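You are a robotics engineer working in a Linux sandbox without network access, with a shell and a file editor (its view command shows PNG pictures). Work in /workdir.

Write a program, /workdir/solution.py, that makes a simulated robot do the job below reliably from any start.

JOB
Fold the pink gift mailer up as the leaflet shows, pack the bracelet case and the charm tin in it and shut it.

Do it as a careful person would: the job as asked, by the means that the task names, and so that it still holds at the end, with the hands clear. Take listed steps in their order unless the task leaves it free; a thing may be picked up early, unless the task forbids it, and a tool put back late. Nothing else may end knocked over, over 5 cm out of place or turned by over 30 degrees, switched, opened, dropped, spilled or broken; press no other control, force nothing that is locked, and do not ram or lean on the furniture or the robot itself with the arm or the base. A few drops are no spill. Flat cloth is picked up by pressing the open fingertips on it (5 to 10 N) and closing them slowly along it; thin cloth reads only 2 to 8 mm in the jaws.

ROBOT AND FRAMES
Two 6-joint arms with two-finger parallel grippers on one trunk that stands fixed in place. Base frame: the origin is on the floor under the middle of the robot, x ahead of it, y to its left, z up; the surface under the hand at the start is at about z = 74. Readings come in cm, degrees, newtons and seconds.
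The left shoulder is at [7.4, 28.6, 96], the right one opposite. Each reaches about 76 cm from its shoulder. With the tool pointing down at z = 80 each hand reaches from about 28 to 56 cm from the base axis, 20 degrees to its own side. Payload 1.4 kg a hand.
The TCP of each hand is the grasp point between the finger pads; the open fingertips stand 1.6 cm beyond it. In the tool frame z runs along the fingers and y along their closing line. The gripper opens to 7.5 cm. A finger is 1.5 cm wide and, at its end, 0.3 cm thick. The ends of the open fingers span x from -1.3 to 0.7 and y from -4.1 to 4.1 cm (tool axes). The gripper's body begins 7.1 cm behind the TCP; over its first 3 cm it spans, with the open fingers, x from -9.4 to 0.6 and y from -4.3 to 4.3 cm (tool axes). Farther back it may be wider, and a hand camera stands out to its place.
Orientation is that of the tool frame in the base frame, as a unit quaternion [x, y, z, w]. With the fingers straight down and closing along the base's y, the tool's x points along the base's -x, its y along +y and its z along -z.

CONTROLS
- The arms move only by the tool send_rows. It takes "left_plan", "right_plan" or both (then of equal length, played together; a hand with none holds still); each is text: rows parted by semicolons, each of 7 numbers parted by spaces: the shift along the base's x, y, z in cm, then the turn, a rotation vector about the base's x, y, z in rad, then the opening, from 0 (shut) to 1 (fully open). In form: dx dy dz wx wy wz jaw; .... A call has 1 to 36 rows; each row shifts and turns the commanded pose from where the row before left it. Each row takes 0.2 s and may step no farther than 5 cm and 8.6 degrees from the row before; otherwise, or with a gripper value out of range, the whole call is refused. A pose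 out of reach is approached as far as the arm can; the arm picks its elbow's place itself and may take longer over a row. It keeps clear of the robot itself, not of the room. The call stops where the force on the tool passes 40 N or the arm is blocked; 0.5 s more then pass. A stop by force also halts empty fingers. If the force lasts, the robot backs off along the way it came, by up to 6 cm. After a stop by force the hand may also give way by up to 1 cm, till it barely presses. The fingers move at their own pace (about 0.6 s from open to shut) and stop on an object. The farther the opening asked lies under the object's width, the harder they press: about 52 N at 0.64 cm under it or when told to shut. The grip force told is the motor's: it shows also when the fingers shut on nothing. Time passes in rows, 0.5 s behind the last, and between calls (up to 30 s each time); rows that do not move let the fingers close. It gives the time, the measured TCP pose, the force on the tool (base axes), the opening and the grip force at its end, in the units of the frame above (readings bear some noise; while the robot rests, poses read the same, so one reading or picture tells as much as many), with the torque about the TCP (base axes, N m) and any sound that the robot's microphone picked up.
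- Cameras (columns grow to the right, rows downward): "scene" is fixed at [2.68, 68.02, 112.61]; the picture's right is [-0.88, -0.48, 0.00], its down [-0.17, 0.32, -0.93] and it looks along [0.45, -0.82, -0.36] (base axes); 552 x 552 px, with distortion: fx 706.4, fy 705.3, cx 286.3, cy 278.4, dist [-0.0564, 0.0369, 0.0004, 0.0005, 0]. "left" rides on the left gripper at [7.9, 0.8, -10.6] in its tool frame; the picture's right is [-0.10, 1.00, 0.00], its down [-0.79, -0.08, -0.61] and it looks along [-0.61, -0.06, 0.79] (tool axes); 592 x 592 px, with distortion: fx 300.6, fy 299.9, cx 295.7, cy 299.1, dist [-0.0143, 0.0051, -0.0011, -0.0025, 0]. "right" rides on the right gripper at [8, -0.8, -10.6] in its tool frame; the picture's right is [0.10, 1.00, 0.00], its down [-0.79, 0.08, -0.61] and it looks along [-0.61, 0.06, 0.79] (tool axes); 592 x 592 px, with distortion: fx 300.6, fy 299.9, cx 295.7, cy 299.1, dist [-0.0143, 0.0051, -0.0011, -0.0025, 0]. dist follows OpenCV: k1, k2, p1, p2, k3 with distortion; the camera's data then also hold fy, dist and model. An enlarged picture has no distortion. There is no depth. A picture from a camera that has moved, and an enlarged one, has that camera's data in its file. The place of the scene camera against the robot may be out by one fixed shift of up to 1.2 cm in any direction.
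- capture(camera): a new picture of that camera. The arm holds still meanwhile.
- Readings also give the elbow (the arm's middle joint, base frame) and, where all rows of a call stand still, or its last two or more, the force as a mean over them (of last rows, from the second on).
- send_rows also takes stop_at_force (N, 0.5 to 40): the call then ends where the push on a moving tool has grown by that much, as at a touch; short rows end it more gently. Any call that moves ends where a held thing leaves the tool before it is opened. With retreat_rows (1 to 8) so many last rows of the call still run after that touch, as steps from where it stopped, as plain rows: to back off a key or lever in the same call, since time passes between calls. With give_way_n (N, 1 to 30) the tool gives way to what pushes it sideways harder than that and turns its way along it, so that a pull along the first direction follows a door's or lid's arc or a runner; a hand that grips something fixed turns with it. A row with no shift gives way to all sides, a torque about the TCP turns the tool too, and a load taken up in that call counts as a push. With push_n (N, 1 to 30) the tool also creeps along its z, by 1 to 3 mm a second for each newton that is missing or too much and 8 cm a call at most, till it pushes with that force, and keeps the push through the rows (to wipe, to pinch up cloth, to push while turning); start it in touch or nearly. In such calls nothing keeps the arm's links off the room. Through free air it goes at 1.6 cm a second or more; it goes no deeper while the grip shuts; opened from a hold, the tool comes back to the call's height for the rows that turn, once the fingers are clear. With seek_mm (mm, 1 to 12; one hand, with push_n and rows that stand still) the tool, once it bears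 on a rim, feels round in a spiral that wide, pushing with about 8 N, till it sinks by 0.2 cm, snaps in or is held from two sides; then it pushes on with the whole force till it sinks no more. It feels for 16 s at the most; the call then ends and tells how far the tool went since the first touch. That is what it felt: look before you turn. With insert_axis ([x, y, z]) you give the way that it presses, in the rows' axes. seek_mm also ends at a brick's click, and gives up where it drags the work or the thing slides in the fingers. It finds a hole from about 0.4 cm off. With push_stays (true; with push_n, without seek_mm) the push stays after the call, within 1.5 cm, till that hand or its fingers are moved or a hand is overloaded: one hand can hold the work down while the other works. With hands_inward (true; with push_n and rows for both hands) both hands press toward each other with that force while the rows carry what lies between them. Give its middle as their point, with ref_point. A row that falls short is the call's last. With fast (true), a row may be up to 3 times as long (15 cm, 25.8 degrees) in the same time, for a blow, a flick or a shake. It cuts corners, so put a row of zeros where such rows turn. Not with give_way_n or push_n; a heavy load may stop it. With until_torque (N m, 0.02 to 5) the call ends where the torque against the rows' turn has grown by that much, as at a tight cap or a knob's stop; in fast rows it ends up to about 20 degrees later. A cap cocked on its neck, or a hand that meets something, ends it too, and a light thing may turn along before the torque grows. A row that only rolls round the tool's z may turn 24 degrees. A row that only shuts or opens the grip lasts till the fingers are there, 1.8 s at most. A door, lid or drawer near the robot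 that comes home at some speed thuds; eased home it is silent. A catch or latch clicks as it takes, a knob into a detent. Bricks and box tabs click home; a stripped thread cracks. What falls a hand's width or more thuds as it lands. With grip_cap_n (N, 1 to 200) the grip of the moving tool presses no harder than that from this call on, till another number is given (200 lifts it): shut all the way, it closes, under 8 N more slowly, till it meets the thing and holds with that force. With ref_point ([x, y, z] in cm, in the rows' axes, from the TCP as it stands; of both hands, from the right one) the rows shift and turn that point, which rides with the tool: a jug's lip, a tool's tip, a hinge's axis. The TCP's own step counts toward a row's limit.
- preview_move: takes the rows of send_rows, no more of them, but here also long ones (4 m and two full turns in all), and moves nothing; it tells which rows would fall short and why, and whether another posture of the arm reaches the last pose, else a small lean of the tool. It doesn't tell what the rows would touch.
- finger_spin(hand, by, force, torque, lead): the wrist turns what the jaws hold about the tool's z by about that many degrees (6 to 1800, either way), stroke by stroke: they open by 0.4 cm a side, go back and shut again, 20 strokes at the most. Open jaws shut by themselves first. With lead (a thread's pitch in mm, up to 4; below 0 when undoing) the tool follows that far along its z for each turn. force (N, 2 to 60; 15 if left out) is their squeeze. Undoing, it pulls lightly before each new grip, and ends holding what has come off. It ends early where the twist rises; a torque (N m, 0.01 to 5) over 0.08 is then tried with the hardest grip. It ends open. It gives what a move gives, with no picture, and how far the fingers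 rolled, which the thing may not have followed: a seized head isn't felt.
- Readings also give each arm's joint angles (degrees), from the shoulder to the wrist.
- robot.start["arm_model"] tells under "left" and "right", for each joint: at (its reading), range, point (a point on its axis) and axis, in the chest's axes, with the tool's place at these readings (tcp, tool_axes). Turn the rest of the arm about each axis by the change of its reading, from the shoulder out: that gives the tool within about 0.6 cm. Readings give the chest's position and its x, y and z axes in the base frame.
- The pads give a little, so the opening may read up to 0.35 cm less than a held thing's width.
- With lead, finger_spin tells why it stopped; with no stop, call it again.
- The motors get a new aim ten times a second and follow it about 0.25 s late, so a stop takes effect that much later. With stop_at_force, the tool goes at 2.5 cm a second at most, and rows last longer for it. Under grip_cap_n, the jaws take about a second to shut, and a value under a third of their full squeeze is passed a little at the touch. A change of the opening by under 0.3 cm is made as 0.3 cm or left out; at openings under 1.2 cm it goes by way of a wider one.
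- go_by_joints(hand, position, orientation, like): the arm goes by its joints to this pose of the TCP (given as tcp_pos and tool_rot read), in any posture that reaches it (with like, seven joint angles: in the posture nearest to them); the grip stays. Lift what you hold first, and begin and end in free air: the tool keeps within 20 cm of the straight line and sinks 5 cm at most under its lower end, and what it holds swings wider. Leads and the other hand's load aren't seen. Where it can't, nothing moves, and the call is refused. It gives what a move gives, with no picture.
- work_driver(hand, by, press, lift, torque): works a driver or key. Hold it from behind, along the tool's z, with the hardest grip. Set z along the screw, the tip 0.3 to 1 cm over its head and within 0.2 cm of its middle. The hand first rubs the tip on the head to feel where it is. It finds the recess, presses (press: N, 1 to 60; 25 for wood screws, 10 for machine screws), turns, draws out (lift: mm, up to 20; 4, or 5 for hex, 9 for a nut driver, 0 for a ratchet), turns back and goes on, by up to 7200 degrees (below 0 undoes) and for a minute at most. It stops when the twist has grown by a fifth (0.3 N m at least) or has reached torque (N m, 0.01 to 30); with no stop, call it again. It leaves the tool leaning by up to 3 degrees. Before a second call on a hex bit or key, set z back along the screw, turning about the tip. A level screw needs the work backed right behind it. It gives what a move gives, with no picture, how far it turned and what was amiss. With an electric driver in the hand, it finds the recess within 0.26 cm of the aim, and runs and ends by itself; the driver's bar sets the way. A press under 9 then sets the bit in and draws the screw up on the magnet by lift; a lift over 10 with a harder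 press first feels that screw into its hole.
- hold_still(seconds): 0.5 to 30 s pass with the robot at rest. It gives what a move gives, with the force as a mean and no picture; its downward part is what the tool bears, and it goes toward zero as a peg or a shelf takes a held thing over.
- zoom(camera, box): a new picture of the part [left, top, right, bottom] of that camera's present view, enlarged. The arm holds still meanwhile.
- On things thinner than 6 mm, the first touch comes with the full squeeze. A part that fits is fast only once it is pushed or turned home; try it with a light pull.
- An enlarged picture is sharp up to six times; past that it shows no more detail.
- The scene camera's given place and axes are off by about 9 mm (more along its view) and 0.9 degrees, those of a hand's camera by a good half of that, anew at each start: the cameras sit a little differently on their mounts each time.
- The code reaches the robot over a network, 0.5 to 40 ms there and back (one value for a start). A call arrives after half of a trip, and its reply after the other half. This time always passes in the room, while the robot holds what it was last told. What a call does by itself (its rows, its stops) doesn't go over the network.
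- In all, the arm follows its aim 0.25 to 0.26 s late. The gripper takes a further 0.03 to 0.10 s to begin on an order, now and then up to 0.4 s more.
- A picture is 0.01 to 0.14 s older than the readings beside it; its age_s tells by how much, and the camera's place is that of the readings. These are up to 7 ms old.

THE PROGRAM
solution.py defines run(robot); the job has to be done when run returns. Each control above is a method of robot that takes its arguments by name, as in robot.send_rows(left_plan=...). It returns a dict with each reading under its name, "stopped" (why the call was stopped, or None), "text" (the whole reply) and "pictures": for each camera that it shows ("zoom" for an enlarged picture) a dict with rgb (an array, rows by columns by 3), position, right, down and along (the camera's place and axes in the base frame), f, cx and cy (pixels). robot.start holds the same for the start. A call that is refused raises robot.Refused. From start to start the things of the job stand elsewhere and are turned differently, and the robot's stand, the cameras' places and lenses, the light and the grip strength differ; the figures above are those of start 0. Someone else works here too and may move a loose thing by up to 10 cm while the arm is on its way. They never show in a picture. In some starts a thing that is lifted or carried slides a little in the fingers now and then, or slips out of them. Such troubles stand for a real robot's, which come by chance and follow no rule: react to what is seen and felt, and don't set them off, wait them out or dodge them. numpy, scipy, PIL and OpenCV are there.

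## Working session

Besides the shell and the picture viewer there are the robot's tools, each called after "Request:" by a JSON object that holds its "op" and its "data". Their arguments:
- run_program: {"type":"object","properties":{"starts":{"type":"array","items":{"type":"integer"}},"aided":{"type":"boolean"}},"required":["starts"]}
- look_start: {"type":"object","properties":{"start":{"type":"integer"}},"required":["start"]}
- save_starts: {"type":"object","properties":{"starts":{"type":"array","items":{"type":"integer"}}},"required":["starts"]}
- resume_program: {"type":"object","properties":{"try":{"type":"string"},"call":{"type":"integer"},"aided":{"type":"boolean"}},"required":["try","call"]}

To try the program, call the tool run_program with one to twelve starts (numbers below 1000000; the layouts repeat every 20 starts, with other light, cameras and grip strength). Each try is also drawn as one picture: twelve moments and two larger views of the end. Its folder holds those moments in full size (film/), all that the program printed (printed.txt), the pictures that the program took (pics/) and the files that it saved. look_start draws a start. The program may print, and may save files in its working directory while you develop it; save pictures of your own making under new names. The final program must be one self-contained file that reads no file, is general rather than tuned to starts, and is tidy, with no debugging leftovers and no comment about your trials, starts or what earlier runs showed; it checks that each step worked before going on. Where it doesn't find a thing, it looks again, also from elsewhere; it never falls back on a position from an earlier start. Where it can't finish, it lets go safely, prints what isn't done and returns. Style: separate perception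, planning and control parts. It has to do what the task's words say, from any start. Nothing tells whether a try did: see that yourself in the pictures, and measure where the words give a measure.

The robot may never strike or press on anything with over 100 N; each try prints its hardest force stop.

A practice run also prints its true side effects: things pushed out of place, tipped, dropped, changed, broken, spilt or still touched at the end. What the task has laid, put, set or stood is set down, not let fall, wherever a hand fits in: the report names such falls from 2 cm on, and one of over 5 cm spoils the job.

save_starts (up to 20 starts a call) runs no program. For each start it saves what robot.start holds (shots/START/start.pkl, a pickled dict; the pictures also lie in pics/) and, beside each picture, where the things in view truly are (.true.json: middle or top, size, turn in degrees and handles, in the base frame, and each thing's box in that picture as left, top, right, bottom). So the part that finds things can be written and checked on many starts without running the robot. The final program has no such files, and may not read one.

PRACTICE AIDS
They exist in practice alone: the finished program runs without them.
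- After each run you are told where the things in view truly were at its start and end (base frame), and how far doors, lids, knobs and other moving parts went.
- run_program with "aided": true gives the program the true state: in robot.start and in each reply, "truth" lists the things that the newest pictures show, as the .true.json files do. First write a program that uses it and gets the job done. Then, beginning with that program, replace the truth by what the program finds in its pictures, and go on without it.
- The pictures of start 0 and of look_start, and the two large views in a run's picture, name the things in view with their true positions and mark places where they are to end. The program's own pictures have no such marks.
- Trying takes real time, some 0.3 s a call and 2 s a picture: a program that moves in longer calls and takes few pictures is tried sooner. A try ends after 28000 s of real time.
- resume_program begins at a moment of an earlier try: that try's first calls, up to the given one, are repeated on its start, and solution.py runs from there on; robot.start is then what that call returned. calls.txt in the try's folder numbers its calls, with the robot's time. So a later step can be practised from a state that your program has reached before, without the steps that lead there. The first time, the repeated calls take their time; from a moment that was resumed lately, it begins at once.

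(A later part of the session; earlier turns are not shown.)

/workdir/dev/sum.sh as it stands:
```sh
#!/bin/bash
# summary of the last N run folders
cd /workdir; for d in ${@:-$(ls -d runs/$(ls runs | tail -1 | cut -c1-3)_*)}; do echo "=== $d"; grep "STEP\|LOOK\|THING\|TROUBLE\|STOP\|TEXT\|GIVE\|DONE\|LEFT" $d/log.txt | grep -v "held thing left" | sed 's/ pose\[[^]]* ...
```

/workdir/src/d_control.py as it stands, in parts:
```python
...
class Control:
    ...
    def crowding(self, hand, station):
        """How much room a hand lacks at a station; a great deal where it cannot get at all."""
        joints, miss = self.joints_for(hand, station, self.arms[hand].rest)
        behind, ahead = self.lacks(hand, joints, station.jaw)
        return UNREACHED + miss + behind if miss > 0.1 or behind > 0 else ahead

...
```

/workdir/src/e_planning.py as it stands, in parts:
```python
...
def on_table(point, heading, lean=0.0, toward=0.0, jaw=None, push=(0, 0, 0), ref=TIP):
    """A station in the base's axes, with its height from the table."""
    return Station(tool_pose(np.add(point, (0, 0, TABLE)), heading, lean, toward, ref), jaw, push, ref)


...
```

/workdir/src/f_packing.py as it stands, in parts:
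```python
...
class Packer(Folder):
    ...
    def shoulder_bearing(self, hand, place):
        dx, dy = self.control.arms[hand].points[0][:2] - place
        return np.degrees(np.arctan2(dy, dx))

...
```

```bash
cd /workdir; dev/sum.sh
```

```text
=== runs/061_start1

#0 find the blank t=0 [40. 0. 0.] |THING #21 bracelet case [41. -23.4] err[0.9 1.1] 1 |THING #21 charm tin [55.7 53.8] err[0.3 1. ] 21
#21 lay out the blank t=37 [43.9 16.2 30. ] |THING #23 bracelet case [40.8 -23.4] err[0.7 1.1] 0 |THING #40 bracelet case [40.5 -32.3] err[0.6 1.1] 0 |#78 err[0.5 0.8 0.8]
#103 lift the inner wall t=151 [41.4 11.9 2.5] |#127 err[0.6 0.8 0.5] I=11(-1.3)
#127 fold the far side t=203 [41.4 11.8 2.5] |#153 err[0.5 0.9 1.2] fS=12(-1.4) |#187 err[0.7 0.8 1. ] fS=81(+0.9)
#187 fold the near side t=314 [39.8 11. 5. ] |THING #191 bracelet case [40.7 -32.2] err[0.8 1.2] -0 |THING #207 bracelet case [40.3 -38.4] err[0.5 1.2] 0 |#243 err[0.7 0.6 0.7] |#269 err[0.8 0.7 0.2] nS=12(+0.2) |#300 err[0.7 0.9 0.8] nS=80(+0.7)
#300 fold the near front ear t=494 [41. 6.9 1.8] |#321 err[0.5 0.7 0.1] nS=81(+0.9) nFE=88(+0.4)
#321 fold the near back ear t=542 [41.2 6.7 1.1] |#343 err[0.8 1. 0.1] nS=81(-0.7) nFE=85(+3.5) nBE=91(+0.3)
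#343 fold the far front ear t=590 [41.6 7.2 2.1] |#365 err[0.8 0.8 0.3] fS=81(+0.1) fFE=86(+0.5)
#365 fold the far back ear t=637 [41.5 7.2 2.3] |#387 err[0.8 0.9 0.3] fS=81(+0.7) fFE=75(+9.5) fBE=90(+0.3)
#387 roll the front wall t=684 [41.5 7.3 2.3] | TEXT 419 heard: click, click |#433 err[0.8 1. 0.9] fBE=90(+0.3) nBE=91(-0.2)
#433 fold the far wing t=768 [42.1 7.7 1.9] |#465 err[0.6 0.7 0.8] |#491 err[0.7 0.7 0.5] fW=12(-1.2) |#522 err[0.8 0.7 -0. ] fW=92(+0.3)
#522 fold the near wing t=925 [41.3 7. -0. ] |#547 err[0.7 0.8 0.8] nW=15(-0.9) |#578 err[0.6 0.8 0.7] nW=95(-1.0)
#578 fold the flap t=1036 [40.9 7.7 0.7] |#603 err[0.6 0.9 0.1] Fl=13(+0.6) |#636 err[0.7 0.7 0.9] Fl=63(+1.5) |#667 err[0.6 0.6 0.8] |#696 err[0.4 0.6 0.7]
#696 pack the bracelet case t=1220 [38.5 6.4 -0.3] |THING #700 bracelet case [40.6 -38.7] err[0.8 0.9] 1 |THING #704 bracelet case [40.6 -38.8] err[0.8 0.8] 0 |#726 err[0.5 0.8 0.6] |THING #729 bracelet case [41.5 6.5] err[0.5 1. ] 1
#729 pack the charm tin t=1262 [38.6 6.6 -0.4] |THING #733 charm tin [55.8 53.6] err[0.4 0.8] 21 |THING #737 charm tin [56. 53.4] err[0.6 0.6] 21 |#758 err[0.5 0.6 0.8] |THING #761 charm tin [34.8 6.3] err[0.7 0.4] 47
#761 shut the lid t=1312 [38.6 6.4 -0.2] |#778 FAILED err[0.5 0.4 0.8] B=0(-0.4?) L=-0(+0.9) Fl=63(+0.7) |#783 err[0.5 0.7 0.7] B=12(+0.0) L=-0(-0.8?) Fl=63(+2.3) |#819 FAILED err[0.1 1.1 -0.3] R=83(+3.7) I=96(-3.4) B=89(+1.0) L=93(-3.0) Fl=87(+3.0) fW=88(+1.8) nW=94(-4.5) |#824 err[0.5 0.5 1. ] R=83(+3.6) I=96(-3.4) B=89(+1.3) L=93(-7.3) Fl=87(+12.8) fW=88(+11.7) nW=94(+5.4) |DONE #824 t=1430 |LEFT None
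=== runs/061_start13

#0 find the blank t=0 [40. 0. 0.] |THING #21 bracelet case [44.8 -58.7] err[-0.2 0.3] 0 |THING #21 charm tin [22. 24.6] err[-0.8 -0.1] -17
#21 lay out the blank t=39 [35.6 -1.9 10.5] |THING #23 charm tin [22.1 24.6] err[-0.7 -0.1] -17 |TROUBLE #23 the charm tin is out of reach work:209 > set_out:67 > bring_side:38 > bring_mailer:33 > clear_way:101 > slide_thing:73
#27 find the mailer again t=50 [35.6 -1.9 10.5] |#46 err[-0.7 -0.1 0.5] |#50 err[-0.6 -0.1 0.7] |#56 err[-0.8 -0. 0.7]
#56 lay out the blank t=111 [35.5 -1.9 10.7] |THING #60 charm tin [22.2 24.6] err[-0.6 -0.1] -17 |THING #76 charm tin [21.5 34.4] err[-0.7 -0. ] -16 |#109 err[-0.8 0.1 0.6]
#136 lift the inner wall t=229 [29.5 5. 0.7] |#158 err[-0.8 -0. -0.2] R=3(-2.7) I=6(+4.3)
#158 fold the far side t=282 [29.6 5.2 0.8] |#183 err[-0.9 -0. -0.1] R=3(-2.7) I=6(+3.9) fS=16(+1.7) |#214 err[-0.8 0. 0.4] R=3(-2.7) I=6(+3.5) fS=81(+0.6)
#214 fold the near side t=390 [28.2 4.4 2.4] |#250 err[-0.4 -0.1 -0. ] R=3(-2.7) I=6(+3.9) |#284 err[-0.5 -0.1 0.5] R=3(-2.7) I=6(+3.0) |#308 err[-0.5 -0. 0.1] R=3(-2.7) I=6(+4.2) nS=16(+3.4) |#342 err[-0.5 0.1 -0.3] R=3(-2.7) I=6(+4.3) nS=84(+0.1) nFE=-5(+4.4) nBE=-5(+5.0)
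#342 fold the near front ear t=589 [39.5 6.2 0.7] |#363 err[-0.4 -0. -0.2] R=3(-2.7) I=6(+5.0) nS=84(-1.5) nFE=86(+0.6) nBE=-4(+4.6)
#363 fold the near back ear t=638 [40.1 6. -0.2] |#384 err[-0.5 0.2 0.5] R=3(-2.6) I=6(+4.2) nS=85(-1.1) nBE=90(+0.1)
#384 fold the far front ear t=686 [40.4 6.3 0.5] |#422 err[-0.7 -0.1 0.9] R=3(-2.7) I=6(+3.9) |#453 err[-0.7 0. 0.2] R=3(-2.7) I=6(+3.8) |#475 err[-0.6 0.1 0.5] R=3(-2.7) I=6(+3.9) fS=81(+0.2) fFE=86(+0.9)
#475 fold the far back ear t=821 [31.9 6.3 -0.5] |#497 err[-0.7 -0. 0.1] R=3(-2.7) I=6(+3.1) fS=82(+0.7) fBE=92(+0.1)
#497 roll the front wall t=867 [32. 6.2 -0.9] |#535 err[-0.6 0. 0.6] R=3(-2.7) I=6(+2.5) fFE=86(+2.6) |#595 err[-0.7 0. -0.1] F=90(-19.2) R=73(-44.5) I=106(-50.2) fBE=92(-0.2) nBE=89(-0.1)
#595 roll the front wall t=1028 [36.4 5.9 -0.1] | TEXT 622 heard: click, click |#635 err[-0.8 0.1 0.7] R=91(-4.4) I=88(+4.3) fBE=92(-0.2) nBE=89(-0.6)
#635 fold the near back ear t=1103 [36.4 6.1 -1.3] |#657 err[-0.8 0.2 0.2] R=89(-2.6) nBE=98(-0.3)
#657 fold the far wing t=1150 [36.4 6. -1.8] |#691 err[-0.8 0.1 0.5] |#717 err[-0.8 0.1 0.3] fW=17(+2.2) |#751 err[-0.7 -0.1 -0.2] fW=35(+1.1)
#751 fold the far wing t=1315 [34.9 6.6 -3.2] |#778 err[-0.6 -0.1 0.3] fW=91(+0.0)
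#778 fold the near wing t=1368 [34.8 7.3 -3.7] |#812 err[-0.7 -0.1 -0.1] |#838 err[-0.8 -0. -0.2] nW=16(+1.9) |#870 err[-0.7 0. 0.5] nW=96(-0.9)
#870 fold the flap t=1529 [38.3 7.1 -0.5] |#895 err[-0.9 0.2 0.7] Fl=17(+1.1) |#931 err[-0.8 0.2 0.2] Fl=17(-0.6)
#931 fold the flap t=1642 [37.9 8.2 -0.8] |#966 err[-0.8 0.1 0.8] Fl=18(+0.1)
#966 fold the flap t=1699 [37.7 8.8 -1.2] |#1000 err[-0.7 0.1 0.4] Fl=18(+0.4)
#1000 fold the flap t=1756 [37.5 9.6 -1.6] |#1035 err[-0.8 0.1 0.2] Fl=18(+0.3)
#1035 fold the flap t=1814 [37.2 10.4 -1.8] |#1070 err[-0.8 0.1 0. ] Fl=18(+0.5) |#1105 err[-0.6 -0. 0.6]
#1105 fold the flap t=1916 [38.3 6.5 -0.4] |GIVE UP fold the flap
Could not lay out the blank: the charm tin is out of reach.
```

View /workdir/runs/061_start1/film.png

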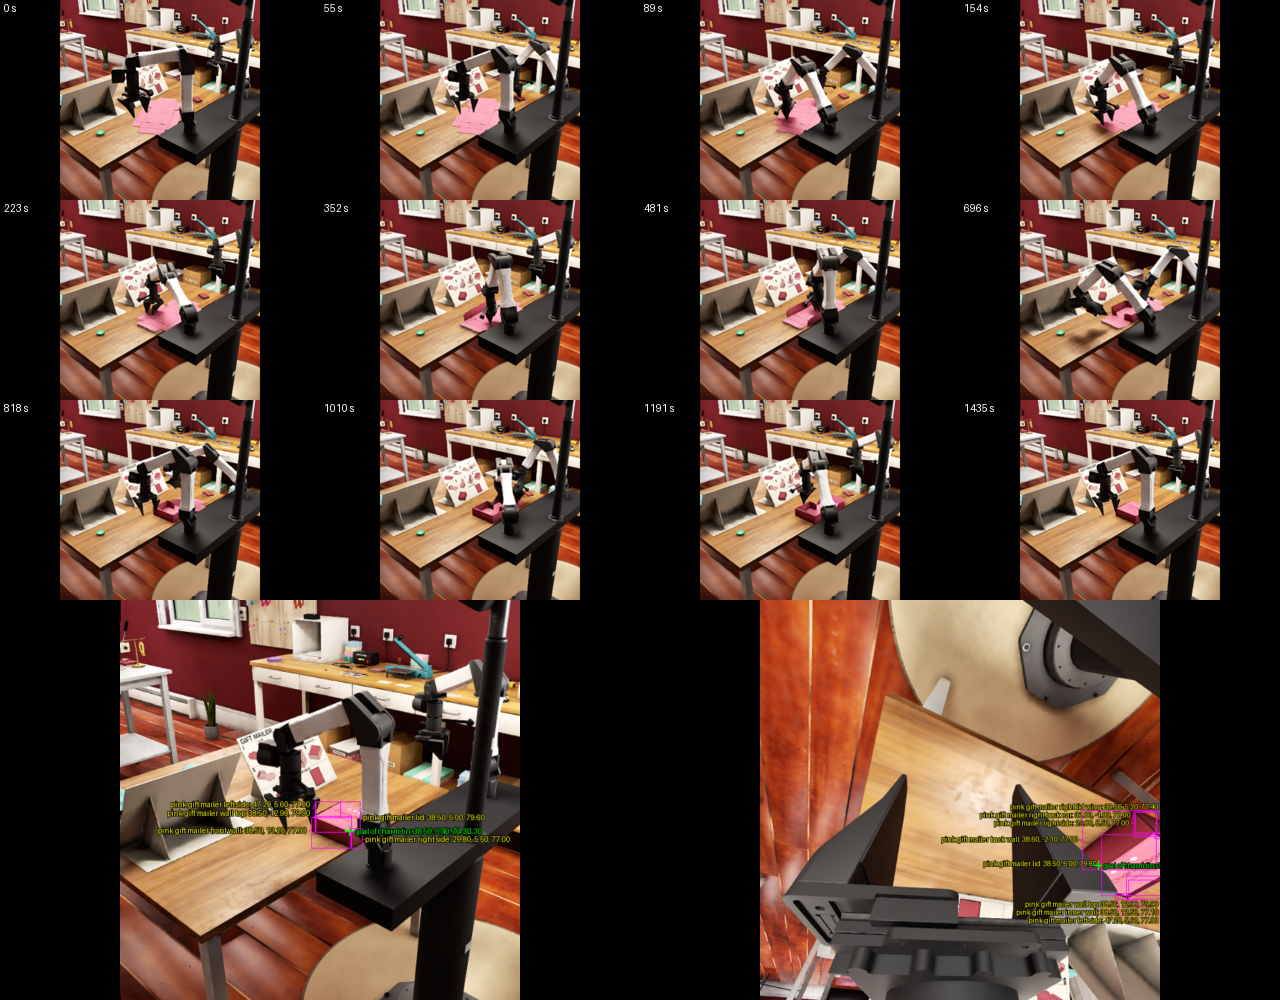

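```bash
cd /workdir; awk '/^STEP #870/,/^STEP #966/' runs/061_start13/log.txt | grep "fold_over\|hold_down" | cut -c1-150 | head -50; echo; awk '/^STEP #578/,/^STEP #696/' runs/061_start1/log.txt | grep "fold_over" | cut -c1-150 | head -20; grep -n "def fold_over" -A32 src/e_planning.py | tail -20
```

```text
  #899 hold_down:123  l[-0.1 -17. 1.2] lag[-0.1 -0. -0. ] F[0. -0. 2.] | 
  #900 hold_down:124  l[0.1 -17.2 0.9] lag[0.1 -0.2 0.1] F[-1. -1. 3.] | 
  #901 hold_down:124  l[0.1 -17.2 0.7] lag[0.1 -0.2 0.2] F[-1. 0. 3.] | 
  #902 hold_down:124  l[0.1 -17.3 0.5] lag[0.1 -0.3 0.3] F[-1. 2. 5.] | 
  #903 hold_down:124  l[0.1 -17.3 0.5] lag[0.1 -0.3 0.6] F[-1. 2. 9.] box 39.1 6.9 74.1 y-1 t0 | 
  #904 hold_down:124  l[0.1 -17.4 0.4] lag[0.1 -0.4 0.8] F[-5. 7. 13.] | 
  #905 hold_down:124  l[-0.4 -16. 0.4] lag[-0.4 1. -1.8] F[3. -5. 4.] box 38.8 7.8 74.1 y-1 t0 | 
  #906 hold_down:124  l[-0.5 -16. 0.3] lag[-0.5 1. -1.4] F[-2. 1. 10.] | 
  #907 hold_down:124  l[-0.5 -16. 0.1] lag[-0.5 1. -1.1] F[-3. 4. 18.] | 
  #909 fold_over:304  r[-0.1 -25.5 2.2] lag[-0.1 -0.3 0.2] F[0. -0. 3.] | 
  #910 fold_over:305  r[0.1 -25.5 1.3] lag[0.1 -0.3 0.1] F[1. -0. 3.] | 
  #911 fold_over:305  r[0.2 -25.4 1.1] lag[0.2 -0.3 0.2] F[-0. 0. 4.] | 
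  #912 fold_over:305  r[0.2 -25.4 0.8] lag[0.2 -0.3 0.2] F[-0. 1. 3.] | 
  #913 fold_over:305  r[0.2 -25.5 0.5] lag[0.2 -0.3 0.2] F[-0. 0. 3.] | 
  #914 fold_over:305  r[0.1 -25.4 0.4] lag[0.1 -0.2 0.4] F[-1. -1. 7.] | 
  #915 fold_over:305  r[0.1 -25.4 0.3] lag[0.1 -0.2 0.6] F[-1. -3. 11.] | 
  #916 fold_over:307  r[0.4 -33.8 4.6] lag[0.4 0.1 0.1] F[-6. 1. 2.] | 
  #917 fold_over:310  r[-0.2 -33.9 2.3] lag[-0.2 0. 0.3] F[0. 1. 3.] | 
  #918 fold_over:311  r[-0. -30.2 3.4] lag[-0. 0.5 0.3] F[-0. -1. -3.] | 
  #919 fold_over:313  r[-0.1 -26. 4.1] lag[-0.1 0.5 0.3] F[4. -0. 0.] | 
  #920 fold_over:314  r[0.1 -26.3 3.9] lag[0.1 0.6 0.4] F[-5. 0. 2.] | 
  #921 fold_over:314  r[0.1 -26.5 3.9] lag[0.2 0.6 0.5] F[0. 0. 2.] | 
  #922 fold_over:314  r[0. -26.6 3.7] lag[0.2 0.5 0.5] F[0. -0. 2.] | 
  #924 fold_over:316  r[0.4 -31.1 4. ] lag[0.4 0.1 0.2] F[-4. 0. 1.] | 
  #935 hold_down:123  l[-0.2 -17. 1.3] lag[-0.2 0. 0.1] F[1. 1. 3.] | 
  #936 hold_down:124  l[0. -17.2 1. ] lag[0. -0.2 0.2] F[-2. 2. 3.] | 
  #937 hold_down:124  l[0.1 -17.2 0.7] lag[0.1 -0.2 0.2] F[-1. 1. 3.] | 
  #938 hold_down:124  l[0.1 -17.2 0.5] lag[0.1 -0.2 0.3] F[-0. 2. 6.] | 
  #939 hold_down:124  l[0.1 -17.4 0.4] lag[0.1 -0.4 0.5] F[-5. 7. 11.] box 38.8 7.8 74.1 y-1 t0 | 
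  #940 hold_down:124  l[-0.4 -16.1 0.4] lag[-0.4 0.9 -1.8] F[4. -5. 4.] box 38.5 8.6 74.1 y-1 t0 | 
  #941 hold_down:124  l[-0.5 -16.1 0.2] lag[-0.5 0.9 -1.5] F[-2. 3. 10.] | 
  #942 hold_down:124  l[-0.4 -16.1 0.1] lag[-0.4 0.9 -1.1] F[-1. 1. 18.] | 
  #944 fold_over:304  r[-0.3 -25.6 2.3] lag[-0.3 -0.4 0.3] F[1. 0. 2.] | 
  #945 fold_over:305  r[0. -25.5 1.5] lag[0. -0.4 0.3] F[-1. 1. 2.] | 
  #946 fold_over:305  r[0.1 -25.6 1.1] lag[0.1 -0.4 0.2] F[-1. 1. 2.] | 
  #947 fold_over:305  r[0.1 -25.6 0.8] lag[0.1 -0.4 0.2] F[0. -0. 3.] | 
  #948 fold_over:305  r[0.1 -25.5 0.6] lag[0.1 -0.4 0.3] F[-0. -0. 4.] | 
  #949 fold_over:305  r[-0. -25.4 0.4] lag[-0. -0.2 0.4] F[-5. -1. 6.] | 
  #950 fold_over:305  r[-0. -25.4 0.3] lag[-0. -0.2 0.6] F[-4. -3. 10.] | 
  #951 fold_over:307  r[0.3 -33.9 4.6] lag[0.3 0. 0.1] F[-5. 1. 2.] | 
  #952 fold_over:310  r[-0.2 -34. 2.5] lag[-0.2 -0.1 0.5] F[-1. -1. 2.] | 
  #953 fold_over:311  r[0. -30.3 3.4] lag[0. 0.5 0.3] F[0. -1. -4.] | Fl=18
  #954 fold_over:313  r[-0. -26.1 4.2] lag[-0. 0.4 0.4] F[-4. -1. 2.] | 
  #955 fold_over:314  r[0.1 -26.3 3.9] lag[0.1 0.5 0.5] F[-3. 1. 3.] | 
  #956 fold_over:314  r[0.1 -26.4 3.8] lag[0.2 0.6 0.5] F[-0. 1. 2.] | 
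  #957 fold_over:314  r[-0. -26.5 3.7] lag[0.1 0.6 0.5] F[2. 0. 1.] | 
  #959 fold_over:316  r[0.2 -31.1 3.9] lag[0.2 0. 0. ] F[-2. -0. -1.] | 

  #615 fold_over:304  r[-0.8 -25.4 1.9] lag[-0.8 -0.2 -0.1] F[1. 1. 2.] | 
  #616 fold_over:305  r[-0.5 -25.4 1. ] lag[-0.5 -0.2 -0.2] F[1. 0. 2.] | 
  #617 fold_over:305  r[-0.4 -25.4 0.7] lag[-0.4 -0.2 -0.2] F[0. 0. 3.] | 
  #618 fold_over:305  r[-0.5 -25.4 0.4] lag[-0.5 -0.2 -0.2] F[-5. -0. 4.] | 
  #619 fold_over:305  r[-0.5 -25.3 0.3] lag[-0.5 -0.1 0. ] F[-5. -2. 8.] | 
  #620 fold_over:305  r[-0.5 -25.2 0.3] lag[-0.5 -0.1 0.3] F[-4. -3. 12.] | 
  #621 fold_over:307  r[0.2 -33.9 4.1] lag[0.2 0.1 -0.4] F[-6. 0. 2.] | 
  #622 fold_over:310  r[-0.5 -33.9 1.8] lag[-0.5 0. -0.2] F[0. -0. 3.] | 
  #623 fold_over:311  r[-0.3 -31. 2.7] lag[-0.3 -0.7 -0.6] F[0. -5. -3.] | Fl=42
  #624 fold_over:313  r[-0.4 -27.1 3.3] lag[-0.4 -0.6 -0.4] F[3. -3. 2.] | Fl=97
  #625 fold_over:314  r[-0.2 -26.6 3.5] lag[-0.5 -0.6 -0.6] F[-5. -4. -1.] | Fl=106
  #626 fold_over:314  r[0.1 -26.4 3.8] lag[-0.3 -0.5 -0.5] F[-6. -3. -0.] | 
  #627 fold_over:314  r[0.1 -26.4 3.8] lag[-0.2 -0.4 -0.5] F[2. -3. 2.] | 
  #629 fold_over:316  r[0.2 -31.5 3.4] lag[0.2 -0.3 -0.5] F[-5. -0. 2.] | Fl=63 nBE=90
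300-
301-        low = 0.5
302-        if start < 25:
303-            self.come_over(hand, finger(-2.5, 3))
304-            control.move(hand, finger(-2.5, 2), grip_cap_n=200)
305-            control.feel_down(hand, finger(-2.5, CARD), 0.9)
306-            low = carry(control.pose(hand), TIP)[2] - TABLE - CARD + 0.05
307-            control.move(hand, finger(-2.5, 4.5), finger(width + 1.5, 4.5))
308-        else:
309-            self.come_over(hand, finger(width + 1.5, 3))
310-        control.move(hand, finger(width + 1.5, 2), grip_cap_n=200)
311-        control.move(hand, finger(width + 1.4, low), finger(width * cos(start) + 0.5, low),
312-                     *[on_edge(a) for a in np.arange(start, 66, 10)], step=0.6)
313-        control.move(hand, *[on_face(a, 3) for a in [*range(80, end, 10), end]], step=1.5)
314-        control.settle(hand, on_face(end, 3))
315-        control.wait(SETTING_TIME)
316-        control.move(hand, *[on_face(a) for a in range(end - 10, int(0.6 * end) - 10, -10)], finger(3.5, width - 0.9), step=1.5)
317-
318-    def grip_side(self, hand, side, y):
319-        """Takes a standing side wall by its top edge and keeps it nearly upright."""
```

```bash
cd /workdir; awk '/^STEP #657/,/^STEP #778/' runs/061_start13/log.txt | grep "fold_over" | cut -c1-150 | head -50; echo;  awk '/^STEP #497/,/^STEP #635/' runs/061_start13/log.txt | grep "roll_front\|press_tabs\|LOOK" | cut -c1-170
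```

```text
  #730 fold_over:304  r[5.4 -23.7 2.2] lag[-0.3 -0.2 0.2] F[-1. -0. 2.] | 
  #731 fold_over:305  r[5.5 -23.7 1.3] lag[-0.2 -0.2 0.1] F[-4. -1. 2.] | 
  #732 fold_over:305  r[5.7 -23.8 1. ] lag[0. -0.3 0.1] F[-1. 1. 3.] | 
  #733 fold_over:305  r[5.8 -23.7 0.8] lag[0.1 -0.2 0.2] F[-1. 0. 3.] | 
  #734 fold_over:305  r[5.7 -23.7 0.6] lag[-0. -0.2 0.3] F[-2. -2. 8.] | 
  #735 fold_over:305  r[5.7 -23.7 0.5] lag[-0. -0.2 0.5] F[-1. -3. 13.] | 
  #736 fold_over:307  r[15.1 -23.3 4.8] lag[0.5 0.2 0.3] F[-5. 2. 1.] | 
  #737 fold_over:310  r[14.1 -23.5 2.2] lag[-0.5 -0. 0.2] F[-1. 1. 1.] | 
  #738 fold_over:311  r[11.6 -23.6 3.5] lag[0.5 -0.1 -0. ] F[10. -1. -4.] | fW=47
  #739 fold_over:313  r[10.5 -23.5 3.2] lag[5.3 0. 1.4] F[9. -3. 12.] | fW=53
  #740 fold_over:314  r[10.9 -23.4 2.6] lag[6.7 0. 1.8] F[13. -4. 11.] | fW=44
  #741 fold_over:314  r[11.1 -23.5 2.3] lag[7.9 -0. 2.1] F[17. -3. 9.] | fW=39
  #742 fold_over:314  r[10.4 -23.8 1.9] lag[8.2 -0.4 2.1] F[18. -4. 9.] box 35.6 6.5 74.2 y-3 t0 | fW=33
  #744 fold_over:316  r[12.1 -23.8 4. ] lag[0.4 -0.3 -0. ] F[-6. 0. 2.] | fW=35
  #764 fold_over:310  r[14.3 -23.9 2.2] lag[-0.3 -0.4 0.2] F[0. 0. 2.] | 
  #765 fold_over:311  r[11. -23.6 3.4] lag[-0.3 -0.1 -0.2] F[8. -2. -4.] | fW=55
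  #766 fold_over:313  r[5.8 -23.5 2. ] lag[0.6 -0. 0.2] F[1. -0. 7.] | fW=144
  #767 fold_over:314  r[5.5 -23.5 1.7] lag[0.7 -0.1 0. ] F[5. -1. 2.] | fW=154
  #768 fold_over:314  r[5.4 -23.5 1.7] lag[0.9 -0.1 -0. ] F[7. -1. -0.] | 
  #769 fold_over:314  r[5.4 -23.6 1.7] lag[1. -0.1 -0.1] F[7. -1. -1.] | 
  #771 fold_over:316  r[12.2 -23.7 4.1] lag[0.5 -0.2 0.1] F[-6. 1. 2.] | fW=91

LOOK #535 left ok pose[36.1  6.   0.6] err[-0.6  0.   0.6] R=3(-2.7) I=6(+2.5) fFE=86(+2.6)
  #539 roll_front:372  r[-9.5 -2.4 1.7] lag[-0.2 -0.6 0.1] F[1. -0. 2.] w4.00 g0 | 
  #540 roll_front:373  r[-8.7 -2. 1.4] lag[-0.1 -0.2 0.1] F[-3. -3. 2.] w0.23 g32 | nS=90
  #541 roll_front:374  r[-8.8 -2.4 1. ] lag[-0.2 -0.6 -0.3] F[-2. -1. 24.] w0.23 g33 | 
  #542 roll_front:376  l[-0.4 21.3 2.4] lag[-0.4 -0.2 0.4] F[0. 0. 2.] | 
  #543 roll_front:377  l[0. 18.7 0.9] lag[0. 0.7 -0.7] F[3. 9. -2.] box 36.9 5.9 74.1 y-1 t0 | R=5 I=10
  #544 roll_front:378  l[-0.1 8.7 9.2] lag[-0.1 0.1 -0.4] F[5. 3. -3.] w3.04 g0 | F=76 R=10 I=13 nFE=89
  #545 roll_front:380  l[-0.1 6. 9.1] lag[-0.1 -0.2 -0.3] F[4. 5. -1.] w3.30 g0 | F=90 R=12 I=15 fFE=91 nFE=90
  #546 roll_front:380  l[-0.1 4.7 8.7] lag[-0.1 -0.3 0.2] F[-1. 4. 6.] w4.97 g1 | R=26 I=22 fFE=93 nFE=91
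  #547 roll_front:380  l[-0.1 3.9 7.8] lag[-0.1 -0.4 0.4] F[-2. 1. 7.] w5.41 g2 | R=43 fFE=96
  #548 roll_front:385  l[-0.1 3.8 6.9] lag[-0.1 -0.6 0.4] F[-5. -0. 7.] w5.15 g3 | R=48 I=30 fFE=97 nFE=90
  #549 roll_front:385  l[-0.1 3.8 5.9] lag[-0.1 -0.5 0.4] F[-3. 2. 8.] w4.86 g2 | R=42 I=54 fFE=95
  #550 roll_front:385  l[-0.2 3.8 4.7] lag[-0.2 -0.5 0.5] F[-4. 3. 10.] w4.86 g1 | R=34 I=81 fFE=93 nFE=92
  #551 roll_front:385  l[-0.2 3.8 4. ] lag[-0.2 -0.8 0.8] F[-3. 2. 13.] w4.03 g2 | R=33 I=93 fS=83 nFE=90
  #552 roll_front:385  l[-0.1 4.9 3.2] lag[-0.1 -0.7 0.6] F[-1. -1. 10.] w3.04 g7 | F=89 R=36 I=106 fS=85 fFE=89
  #553 roll_front:385  l[-0.1 5.6 3. ] lag[-0.1 -0.6 0.5] F[-3. -1. 9.] w2.03 g35 | R=41 I=116 fS=86
  #554 roll_front:386  l[-0. 6.8 2.7] lag[-0. -0.5 0.4] F[-2. 2. 7.] w1.51 g6 | F=90 R=48 I=119 fS=87
  #555 roll_front:387  l[-0.1 7.1 2.5] lag[-0.1 -0.2 0.7] F[1. 1. 13.] w0.86 g22 | R=58 I=121
  #556 roll_front:388  r[-9.1 -2.1 1.2] lag[-0.4 -0.3 -0.1] F[2. 2. -3.] w2.96 g0 | R=60 I=120
  #557 roll_front:389  r[-8.5 -1.5 9.1] lag[0.1 0.3 0.1] F[-1. 1. -4.] w2.96 g0 | 
  #558 press_tabs:398  r[-5.6 1.6 10.7] lag[-0.1 -0.3 -0.3] F[-1. 0. 3.] | fS=88
  #559 press_tabs:399  r[-6. 7.5 7.9] lag[-0.5 -0.4 -0.1] F[-3. -3. 3.] | 
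  #560 press_tabs:400  r[-5.9 7.7 6.7] lag[-0.4 -0.2 0.2] F[-3. -4. 7.] box 36.9 5.9 74.2 y-1 t1 | 
  #561 press_tabs:402  r[-5.8 7.6 5.9] lag[-0.3 -0.3 -0.3] F[-2. -1. 18.] box 36.9 5.9 74.2 y-1 t0 | R=61 I=119
  #562 press_tabs:403  l[-0. 7. 2.2] lag[-0. -0.3 0.2] F[-2. 1. 3.] w1.30 g1 | R=62 I=112 nS=88
  #563 press_tabs:406  l[-0. 7.1 2.2] lag[-0. -0.2 0.2] F[-0. 1. 3.] w0.88 g14 | R=63 I=116
  #564 press_tabs:407  l[-0. 7.3 1.6] lag[-0. -0. -0.] F[0. 0. 18.] w0.91 g10 | R=65 I=115
  #565 press_tabs:402  r[-5.9 7.3 5.5] lag[-0.4 -0.6 -0.7] F[-4. -3. 22.] box 37.0 5.9 74.2 y-1 t1 | R=66 I=114 B=-1
  #566 press_tabs:403  l[0.1 7.1 1.8] lag[0.1 -0.2 -0.2] F[1. -0. -3.] w1.14 g2 | R=67 I=110
  #567 press_tabs:406  l[0.1 7.1 1.8] lag[0.1 -0.2 -0.2] F[-4. 3. 0.] w0.91 g11 box 37.0 5.9 74.2 y-1 t0 | I=113 B=-0
  #568 press_tabs:407  l[0.1 7.2 1.5] lag[0.1 -0.1 -0.1] F[-0. 1. 16.] w0.91 g11 | R=68 I=112
  #569 press_tabs:402  r[-6. 7.1 4.9] lag[-0.5 -0.8 -1.3] F[-1. 5. 21.] | R=69
  #570 press_tabs:403  l[0. 7.2 1.7] lag[0. -0.1 -0.3] F[1. -0. -3.] w1.30 g0 | I=110
  #571 press_tabs:406  l[0.1 7.2 1.7] lag[0.1 -0.1 -0.3] F[1. -1. -0.] w0.86 g33 | I=111
  #572 press_tabs:407  l[0.1 7.2 1.5] lag[0.1 -0.1 -0.1] F[-3. 2. 14.] w0.86 g33 | 
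  #573 press_tabs:402  r[-6. 7.1 4.9] lag[-0.5 -0.8 -1.3] F[-1. 4. 22.] | 
  #574 press_tabs:403  l[0. 7.2 1.9] lag[0. -0.1 -0.1] F[1. -0. -3.] w1.35 g0 | I=109
  #575 press_tabs:406  l[0. 7.1 1.9] lag[0. -0.2 -0.1] F[2. -0. -1.] w0.91 g17 box 37.0 5.9 74.1 y0 t0 | R=72 I=108
  #576 press_tabs:407  l[0.1 7.3 1.6] lag[0.1 -0. 0. ] F[1. -0. 17.] w0.91 g18 | 
  #577 press_tabs:402  r[-6. 7. 4.8] lag[-0.5 -0.9 -1.4] F[-5. 1. 27.] | 
  #578 press_tabs:403  l[0. 7.1 1.9] lag[0. -0.2 -0.1] F[0. 0. -3.] w1.30 g0 | I=106
  #579 press_tabs:406  l[0. 7.2 1.9] lag[0. -0.1 -0.1] F[1. -0. -0.] w0.91 g7 | R=73 I=107
  #580 press_tabs:407  l[0.1 7.2 1.5] lag[0.1 -0.1 -0.1] F[-1. 0. 13.] w0.94 g8 | 
  #581 press_tabs:402  r[-6. 7.1 4.8] lag[-0.5 -0.8 -1.4] F[-1. 2. 26.] | 
  #582 press_tabs:403  l[0.1 7.1 1.8] lag[0.1 -0.2 -0.2] F[0. -0. -4.] w1.33 g0 | I=105
  #583 press_tabs:406  l[0.1 7.1 1.8] lag[0.1 -0.2 -0.2] F[3. -1. -1.] w0.86 g32 | R=74 I=106
  #584 press_tabs:407  l[0.1 7.2 1.5] lag[0.1 -0.1 -0.1] F[-3. 2. 16.] w0.86 g32 | 
  #585 press_tabs:408  r[-5. -0.2 10.9] lag[0.6 -0.1 -0.1] F[3. 2. -2.] | 
LOOK #595 right ok pose[36.4  5.9 -0.1] err[-0.7  0.  -0.1] F=90(-19.2) R=73(-44.5) I=106(-50.2) fBE=92(-0.2) nBE=89(-0.1)
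  #599 roll_front:372  r[-9.4 -2.3 1.7] lag[-0.1 -0.5 0.1] F[-0. 0. 2.] w4.00 g0 | 
  #600 roll_front:373  r[-8.6 -2. 1.4] lag[0. -0.2 0.1] F[-0. 0. 2.] w0.23 g33 box 37.2 5.9 74.2 y-1 t0 | nS=90
  #601 roll_front:374  r[-8.7 -2.4 1. ] lag[-0.1 -0.6 -0.3] F[-1. -2. 26.] w0.23 g33 | R=72 I=107
  #602 roll_front:382  l[-0.3 16. 2.4] lag[-0.3 -0. -0. ] F[-0. -0. 3.] | 
  #603 roll_front:383  l[-0.1 8.1 2.6] lag[-0.1 -0.1 -0. ] F[4. 1. -3.] | 
  #604 roll_front:385  l[0.1 4.2 6. ] lag[0.1 -0.2 -0.5] F[-0. 0. -1.] w5.23 g1 | F=81 R=40 I=67 fS=83 fFE=88 nFE=89
  #605 roll_front:385  l[0.1 4.2 5.3] lag[0.1 -0.1 -0.2] F[1. -1. 1.] w4.94 g2 | F=82 R=38 I=77 fS=85
  #606 roll_front:385  l[0.1 4.4 4. ] lag[0.1 0.1 -0.2] F[-5. 0. 3.] w4.65 g1 | F=85 R=45 I=87 fS=88 fFE=89
  #607 roll_front:385  l[0.1 4.8 3.1] lag[0.1 0.1 -0.1] F[-2. -0. 1.] w3.98 g2 | F=87 R=52 I=94 fS=89
  #608 roll_front:385  l[0.2 5.4 2.8] lag[0.2 -0.2 0.2] F[-5. 1. 2.] w2.96 g1 | F=88 I=100
  #609 roll_front:385  l[0.2 6.1 2.5] lag[0.2 -0.1 0.1] F[-3. 1. 2.] w2.42 g1 | F=89 R=57 I=107
  #610 roll_front:386  l[0.2 7. 2.5] lag[0.2 -0.3 0.2] F[-2. 2. 2.] w1.33 g2 | R=60 I=113
  #611 roll_front:387  l[0.2 7.2 2.3] lag[0.2 -0.1 0.5] F[1. 1. 12.] w0.88 g17 | F=90 R=63 I=117
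  #612 roll_front:388  r[-9. -2.1 1.1] lag[-0.3 -0.3 -0.2] F[2. 3. -3.] w3.02 g0 | 
  #613 roll_front:389  r[-8.5 -1.5 9. ] lag[0.2 0.3 0. ] F[1. 1. -3.] w3.02 g0 | 
  #614 press_tabs:398  r[-5.5 1.5 10.8] lag[-0. -0.4 -0.2] F[1. 1. 2.] | 
  #615 press_tabs:399  r[-5.9 7.5 8. ] lag[-0.4 -0.4 -0. ] F[-3. -4. 2.] | 
  #616 press_tabs:400  r[-5.8 7.6 6.6] lag[-0.3 -0.3 0.1] F[-5. -7. 7.] | 
  #617 press_tabs:402  r[-6. 7.5 5.9] lag[-0.5 -0.4 -0.3] F[-3. -6. 22.] box 37.2 5.9 74.5 y-1 t2 | R=67 I=113 B=-2
  #618 press_tabs:403  l[0.1 7.3 2.1] lag[0.1 -0. 0.1] F[-1. 3. 1.] w1.35 g0 box 37.2 6.0 74.6 y-1 t3 | R=70 I=107
  #619 press_tabs:406  l[0.1 7.3 2.1] lag[0.1 0. 0.1] F[-3. 4. 1.] w1.07 g10 box 37.2 6.0 74.4 y-1 t2 | I=109
  #620 press_tabs:407  l[0.1 7.4 1.7] lag[0.1 0.1 0.1] F[-2. 2. 17.] w1.07 g10 | 
  #621 press_tabs:402  r[-6.2 7.3 5.3] lag[-0.7 -0.6 -0.9] F[-2. -6. 23.] | 
  #622 press_tabs:403  l[0.3 7.3 1.8] lag[0.3 -0. -0.2] F[6. -2. -3.] w1.35 g1 box 37.2 6.1 74.3 y-2 t2 | R=85 I=95
  #623 press_tabs:406  l[0.2 7.4 1.9] lag[0.2 0.1 -0.1] F[3. 0. -0.] w0.94 g22 box 37.2 6.1 74.3 y-2 t1 | R=86
  #624 press_tabs:407  l[0.2 7.5 1.6] lag[0.2 0.2 -0. ] F[2. 0. 16.] w0.91 g22 | 
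  #625 press_tabs:402  r[-6.2 7. 4.8] lag[-0.7 -0.9 -1.4] F[2. 1. 25.] box 37.2 6.1 74.2 y-2 t0 | R=86 B=-0 fFE=90
  #626 press_tabs:403  l[0.2 7.2 1.8] lag[0.2 -0.1 -0.2] F[3. 0. -3.] w1.30 g0 | R=91 I=89
  #627 press_tabs:408  r[-5. -0.2 10.9] lag[0.5 -0.1 -0.1] F[4. 2. -2.] | 
LOOK #635 right ok pose[36.4  6.1 -1.3] err[-0.8  0.1  0.7] R=91(-4.4) I=88(+4.3) fBE=92(-0.2) nBE=89(-0.6)
```

```bash
cd /workdir; cat > dev/scan_near.py <<'E'
import sys; sys.path.insert(0,'/workdir/dev')
from harness import *
class R: pass
r=R(); r.start=pickle.load(open('/workdir/shots/13/start.pkl','rb')); j=Job(r); c=j.control
print(c.arms['left'].limits.T)
for x,y in ((22,24.6),(21,24.6),(20,25),(20,35),(20,15),(22,34),(21,45),(19.5,45)):
    place=vec(x,y); b=j.shoulder_bearing('left',place); ok=[]
    for h in (-135,-90,-45,0,45,90,135):
        for lean,tw in [(0,0)]+[(l,t) for l in (12,24,36) for t in (0,60,-60,90,-90)]:
            if all(not c.crowding('left',on_table((x,y,z),h,lean,tw,0)) for z in (0.6,6.6)): ok.append((h,lean,tw))
    print(x,y,round(b),len(ok),ok[:14])
E
python3 dev/scan_near.py
```

```text
[[-148.  -88.    2.  -88.    2. -118.]
 [ 173.  118.  175.   88.  178.  118.]]
22 24.6 161 25 [(-90, 12, 0), (-90, 24, 0), (-90, 24, 60), (-90, 24, -60), (-90, 36, 0), (-90, 36, 60), (-90, 36, -60), (-45, 24, 0), (-45, 24, -60), (-45, 36, 0), (-45, 36, 60), (-45, 36, -60), (0, 24, 0), (0, 36, 0)]
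21 24.6 160 12 [(-90, 24, 0), (-90, 36, 0), (-90, 36, 60), (-45, 24, 0), (-45, 36, 0), (-45, 36, -60), (0, 36, 0), (45, 24, 0), (45, 36, 0), (45, 36, 60), (90, 24, 0), (90, 36, 0)]
20 25 160 9 [(-90, 24, 0), (-90, 36, 0), (-45, 24, 0), (-45, 36, 0), (0, 36, 0), (45, 24, 0), (45, 36, 0), (90, 24, 0), (90, 36, 0)]
20 35 -160 9 [(-90, 24, 0), (-90, 36, 0), (-45, 24, 0), (-45, 36, 0), (0, 36, 0), (45, 24, 0), (45, 36, 0), (90, 24, 0), (90, 36, 0)]
20 15 133 9 [(-90, 24, 0), (-90, 36, 0), (-45, 24, 0), (-45, 36, 0), (0, 36, 0), (45, 24, 0), (45, 36, 0), (90, 24, 0), (90, 36, 0)]
22 34 -166 25 [(-90, 12, 0), (-90, 24, 0), (-90, 24, 60), (-90, 24, -60), (-90, 36, 0), (-90, 36, -60), (-45, 24, 0), (-45, 24, -60), (-45, 36, 0), (-45, 36, 60), (-45, 36, -60), (0, 24, 0), (0, 36, 0), (45, 24, 0)]
21 45 -135 12 [(-90, 24, 0), (-90, 36, 0), (-45, 24, 0), (-45, 36, 0), (-45, 36, -60), (0, 36, 0), (45, 24, 0), (45, 36, 0), (45, 36, 60), (90, 24, 0), (90, 36, 0), (90, 36, -60)]
19.5 45 -132 9 [(-90, 24, 0), (-90, 36, 0), (-45, 24, 0), (-45, 36, 0), (0, 36, 0), (45, 24, 0), (45, 36, 0), (90, 24, 0), (90, 36, 0)]
```

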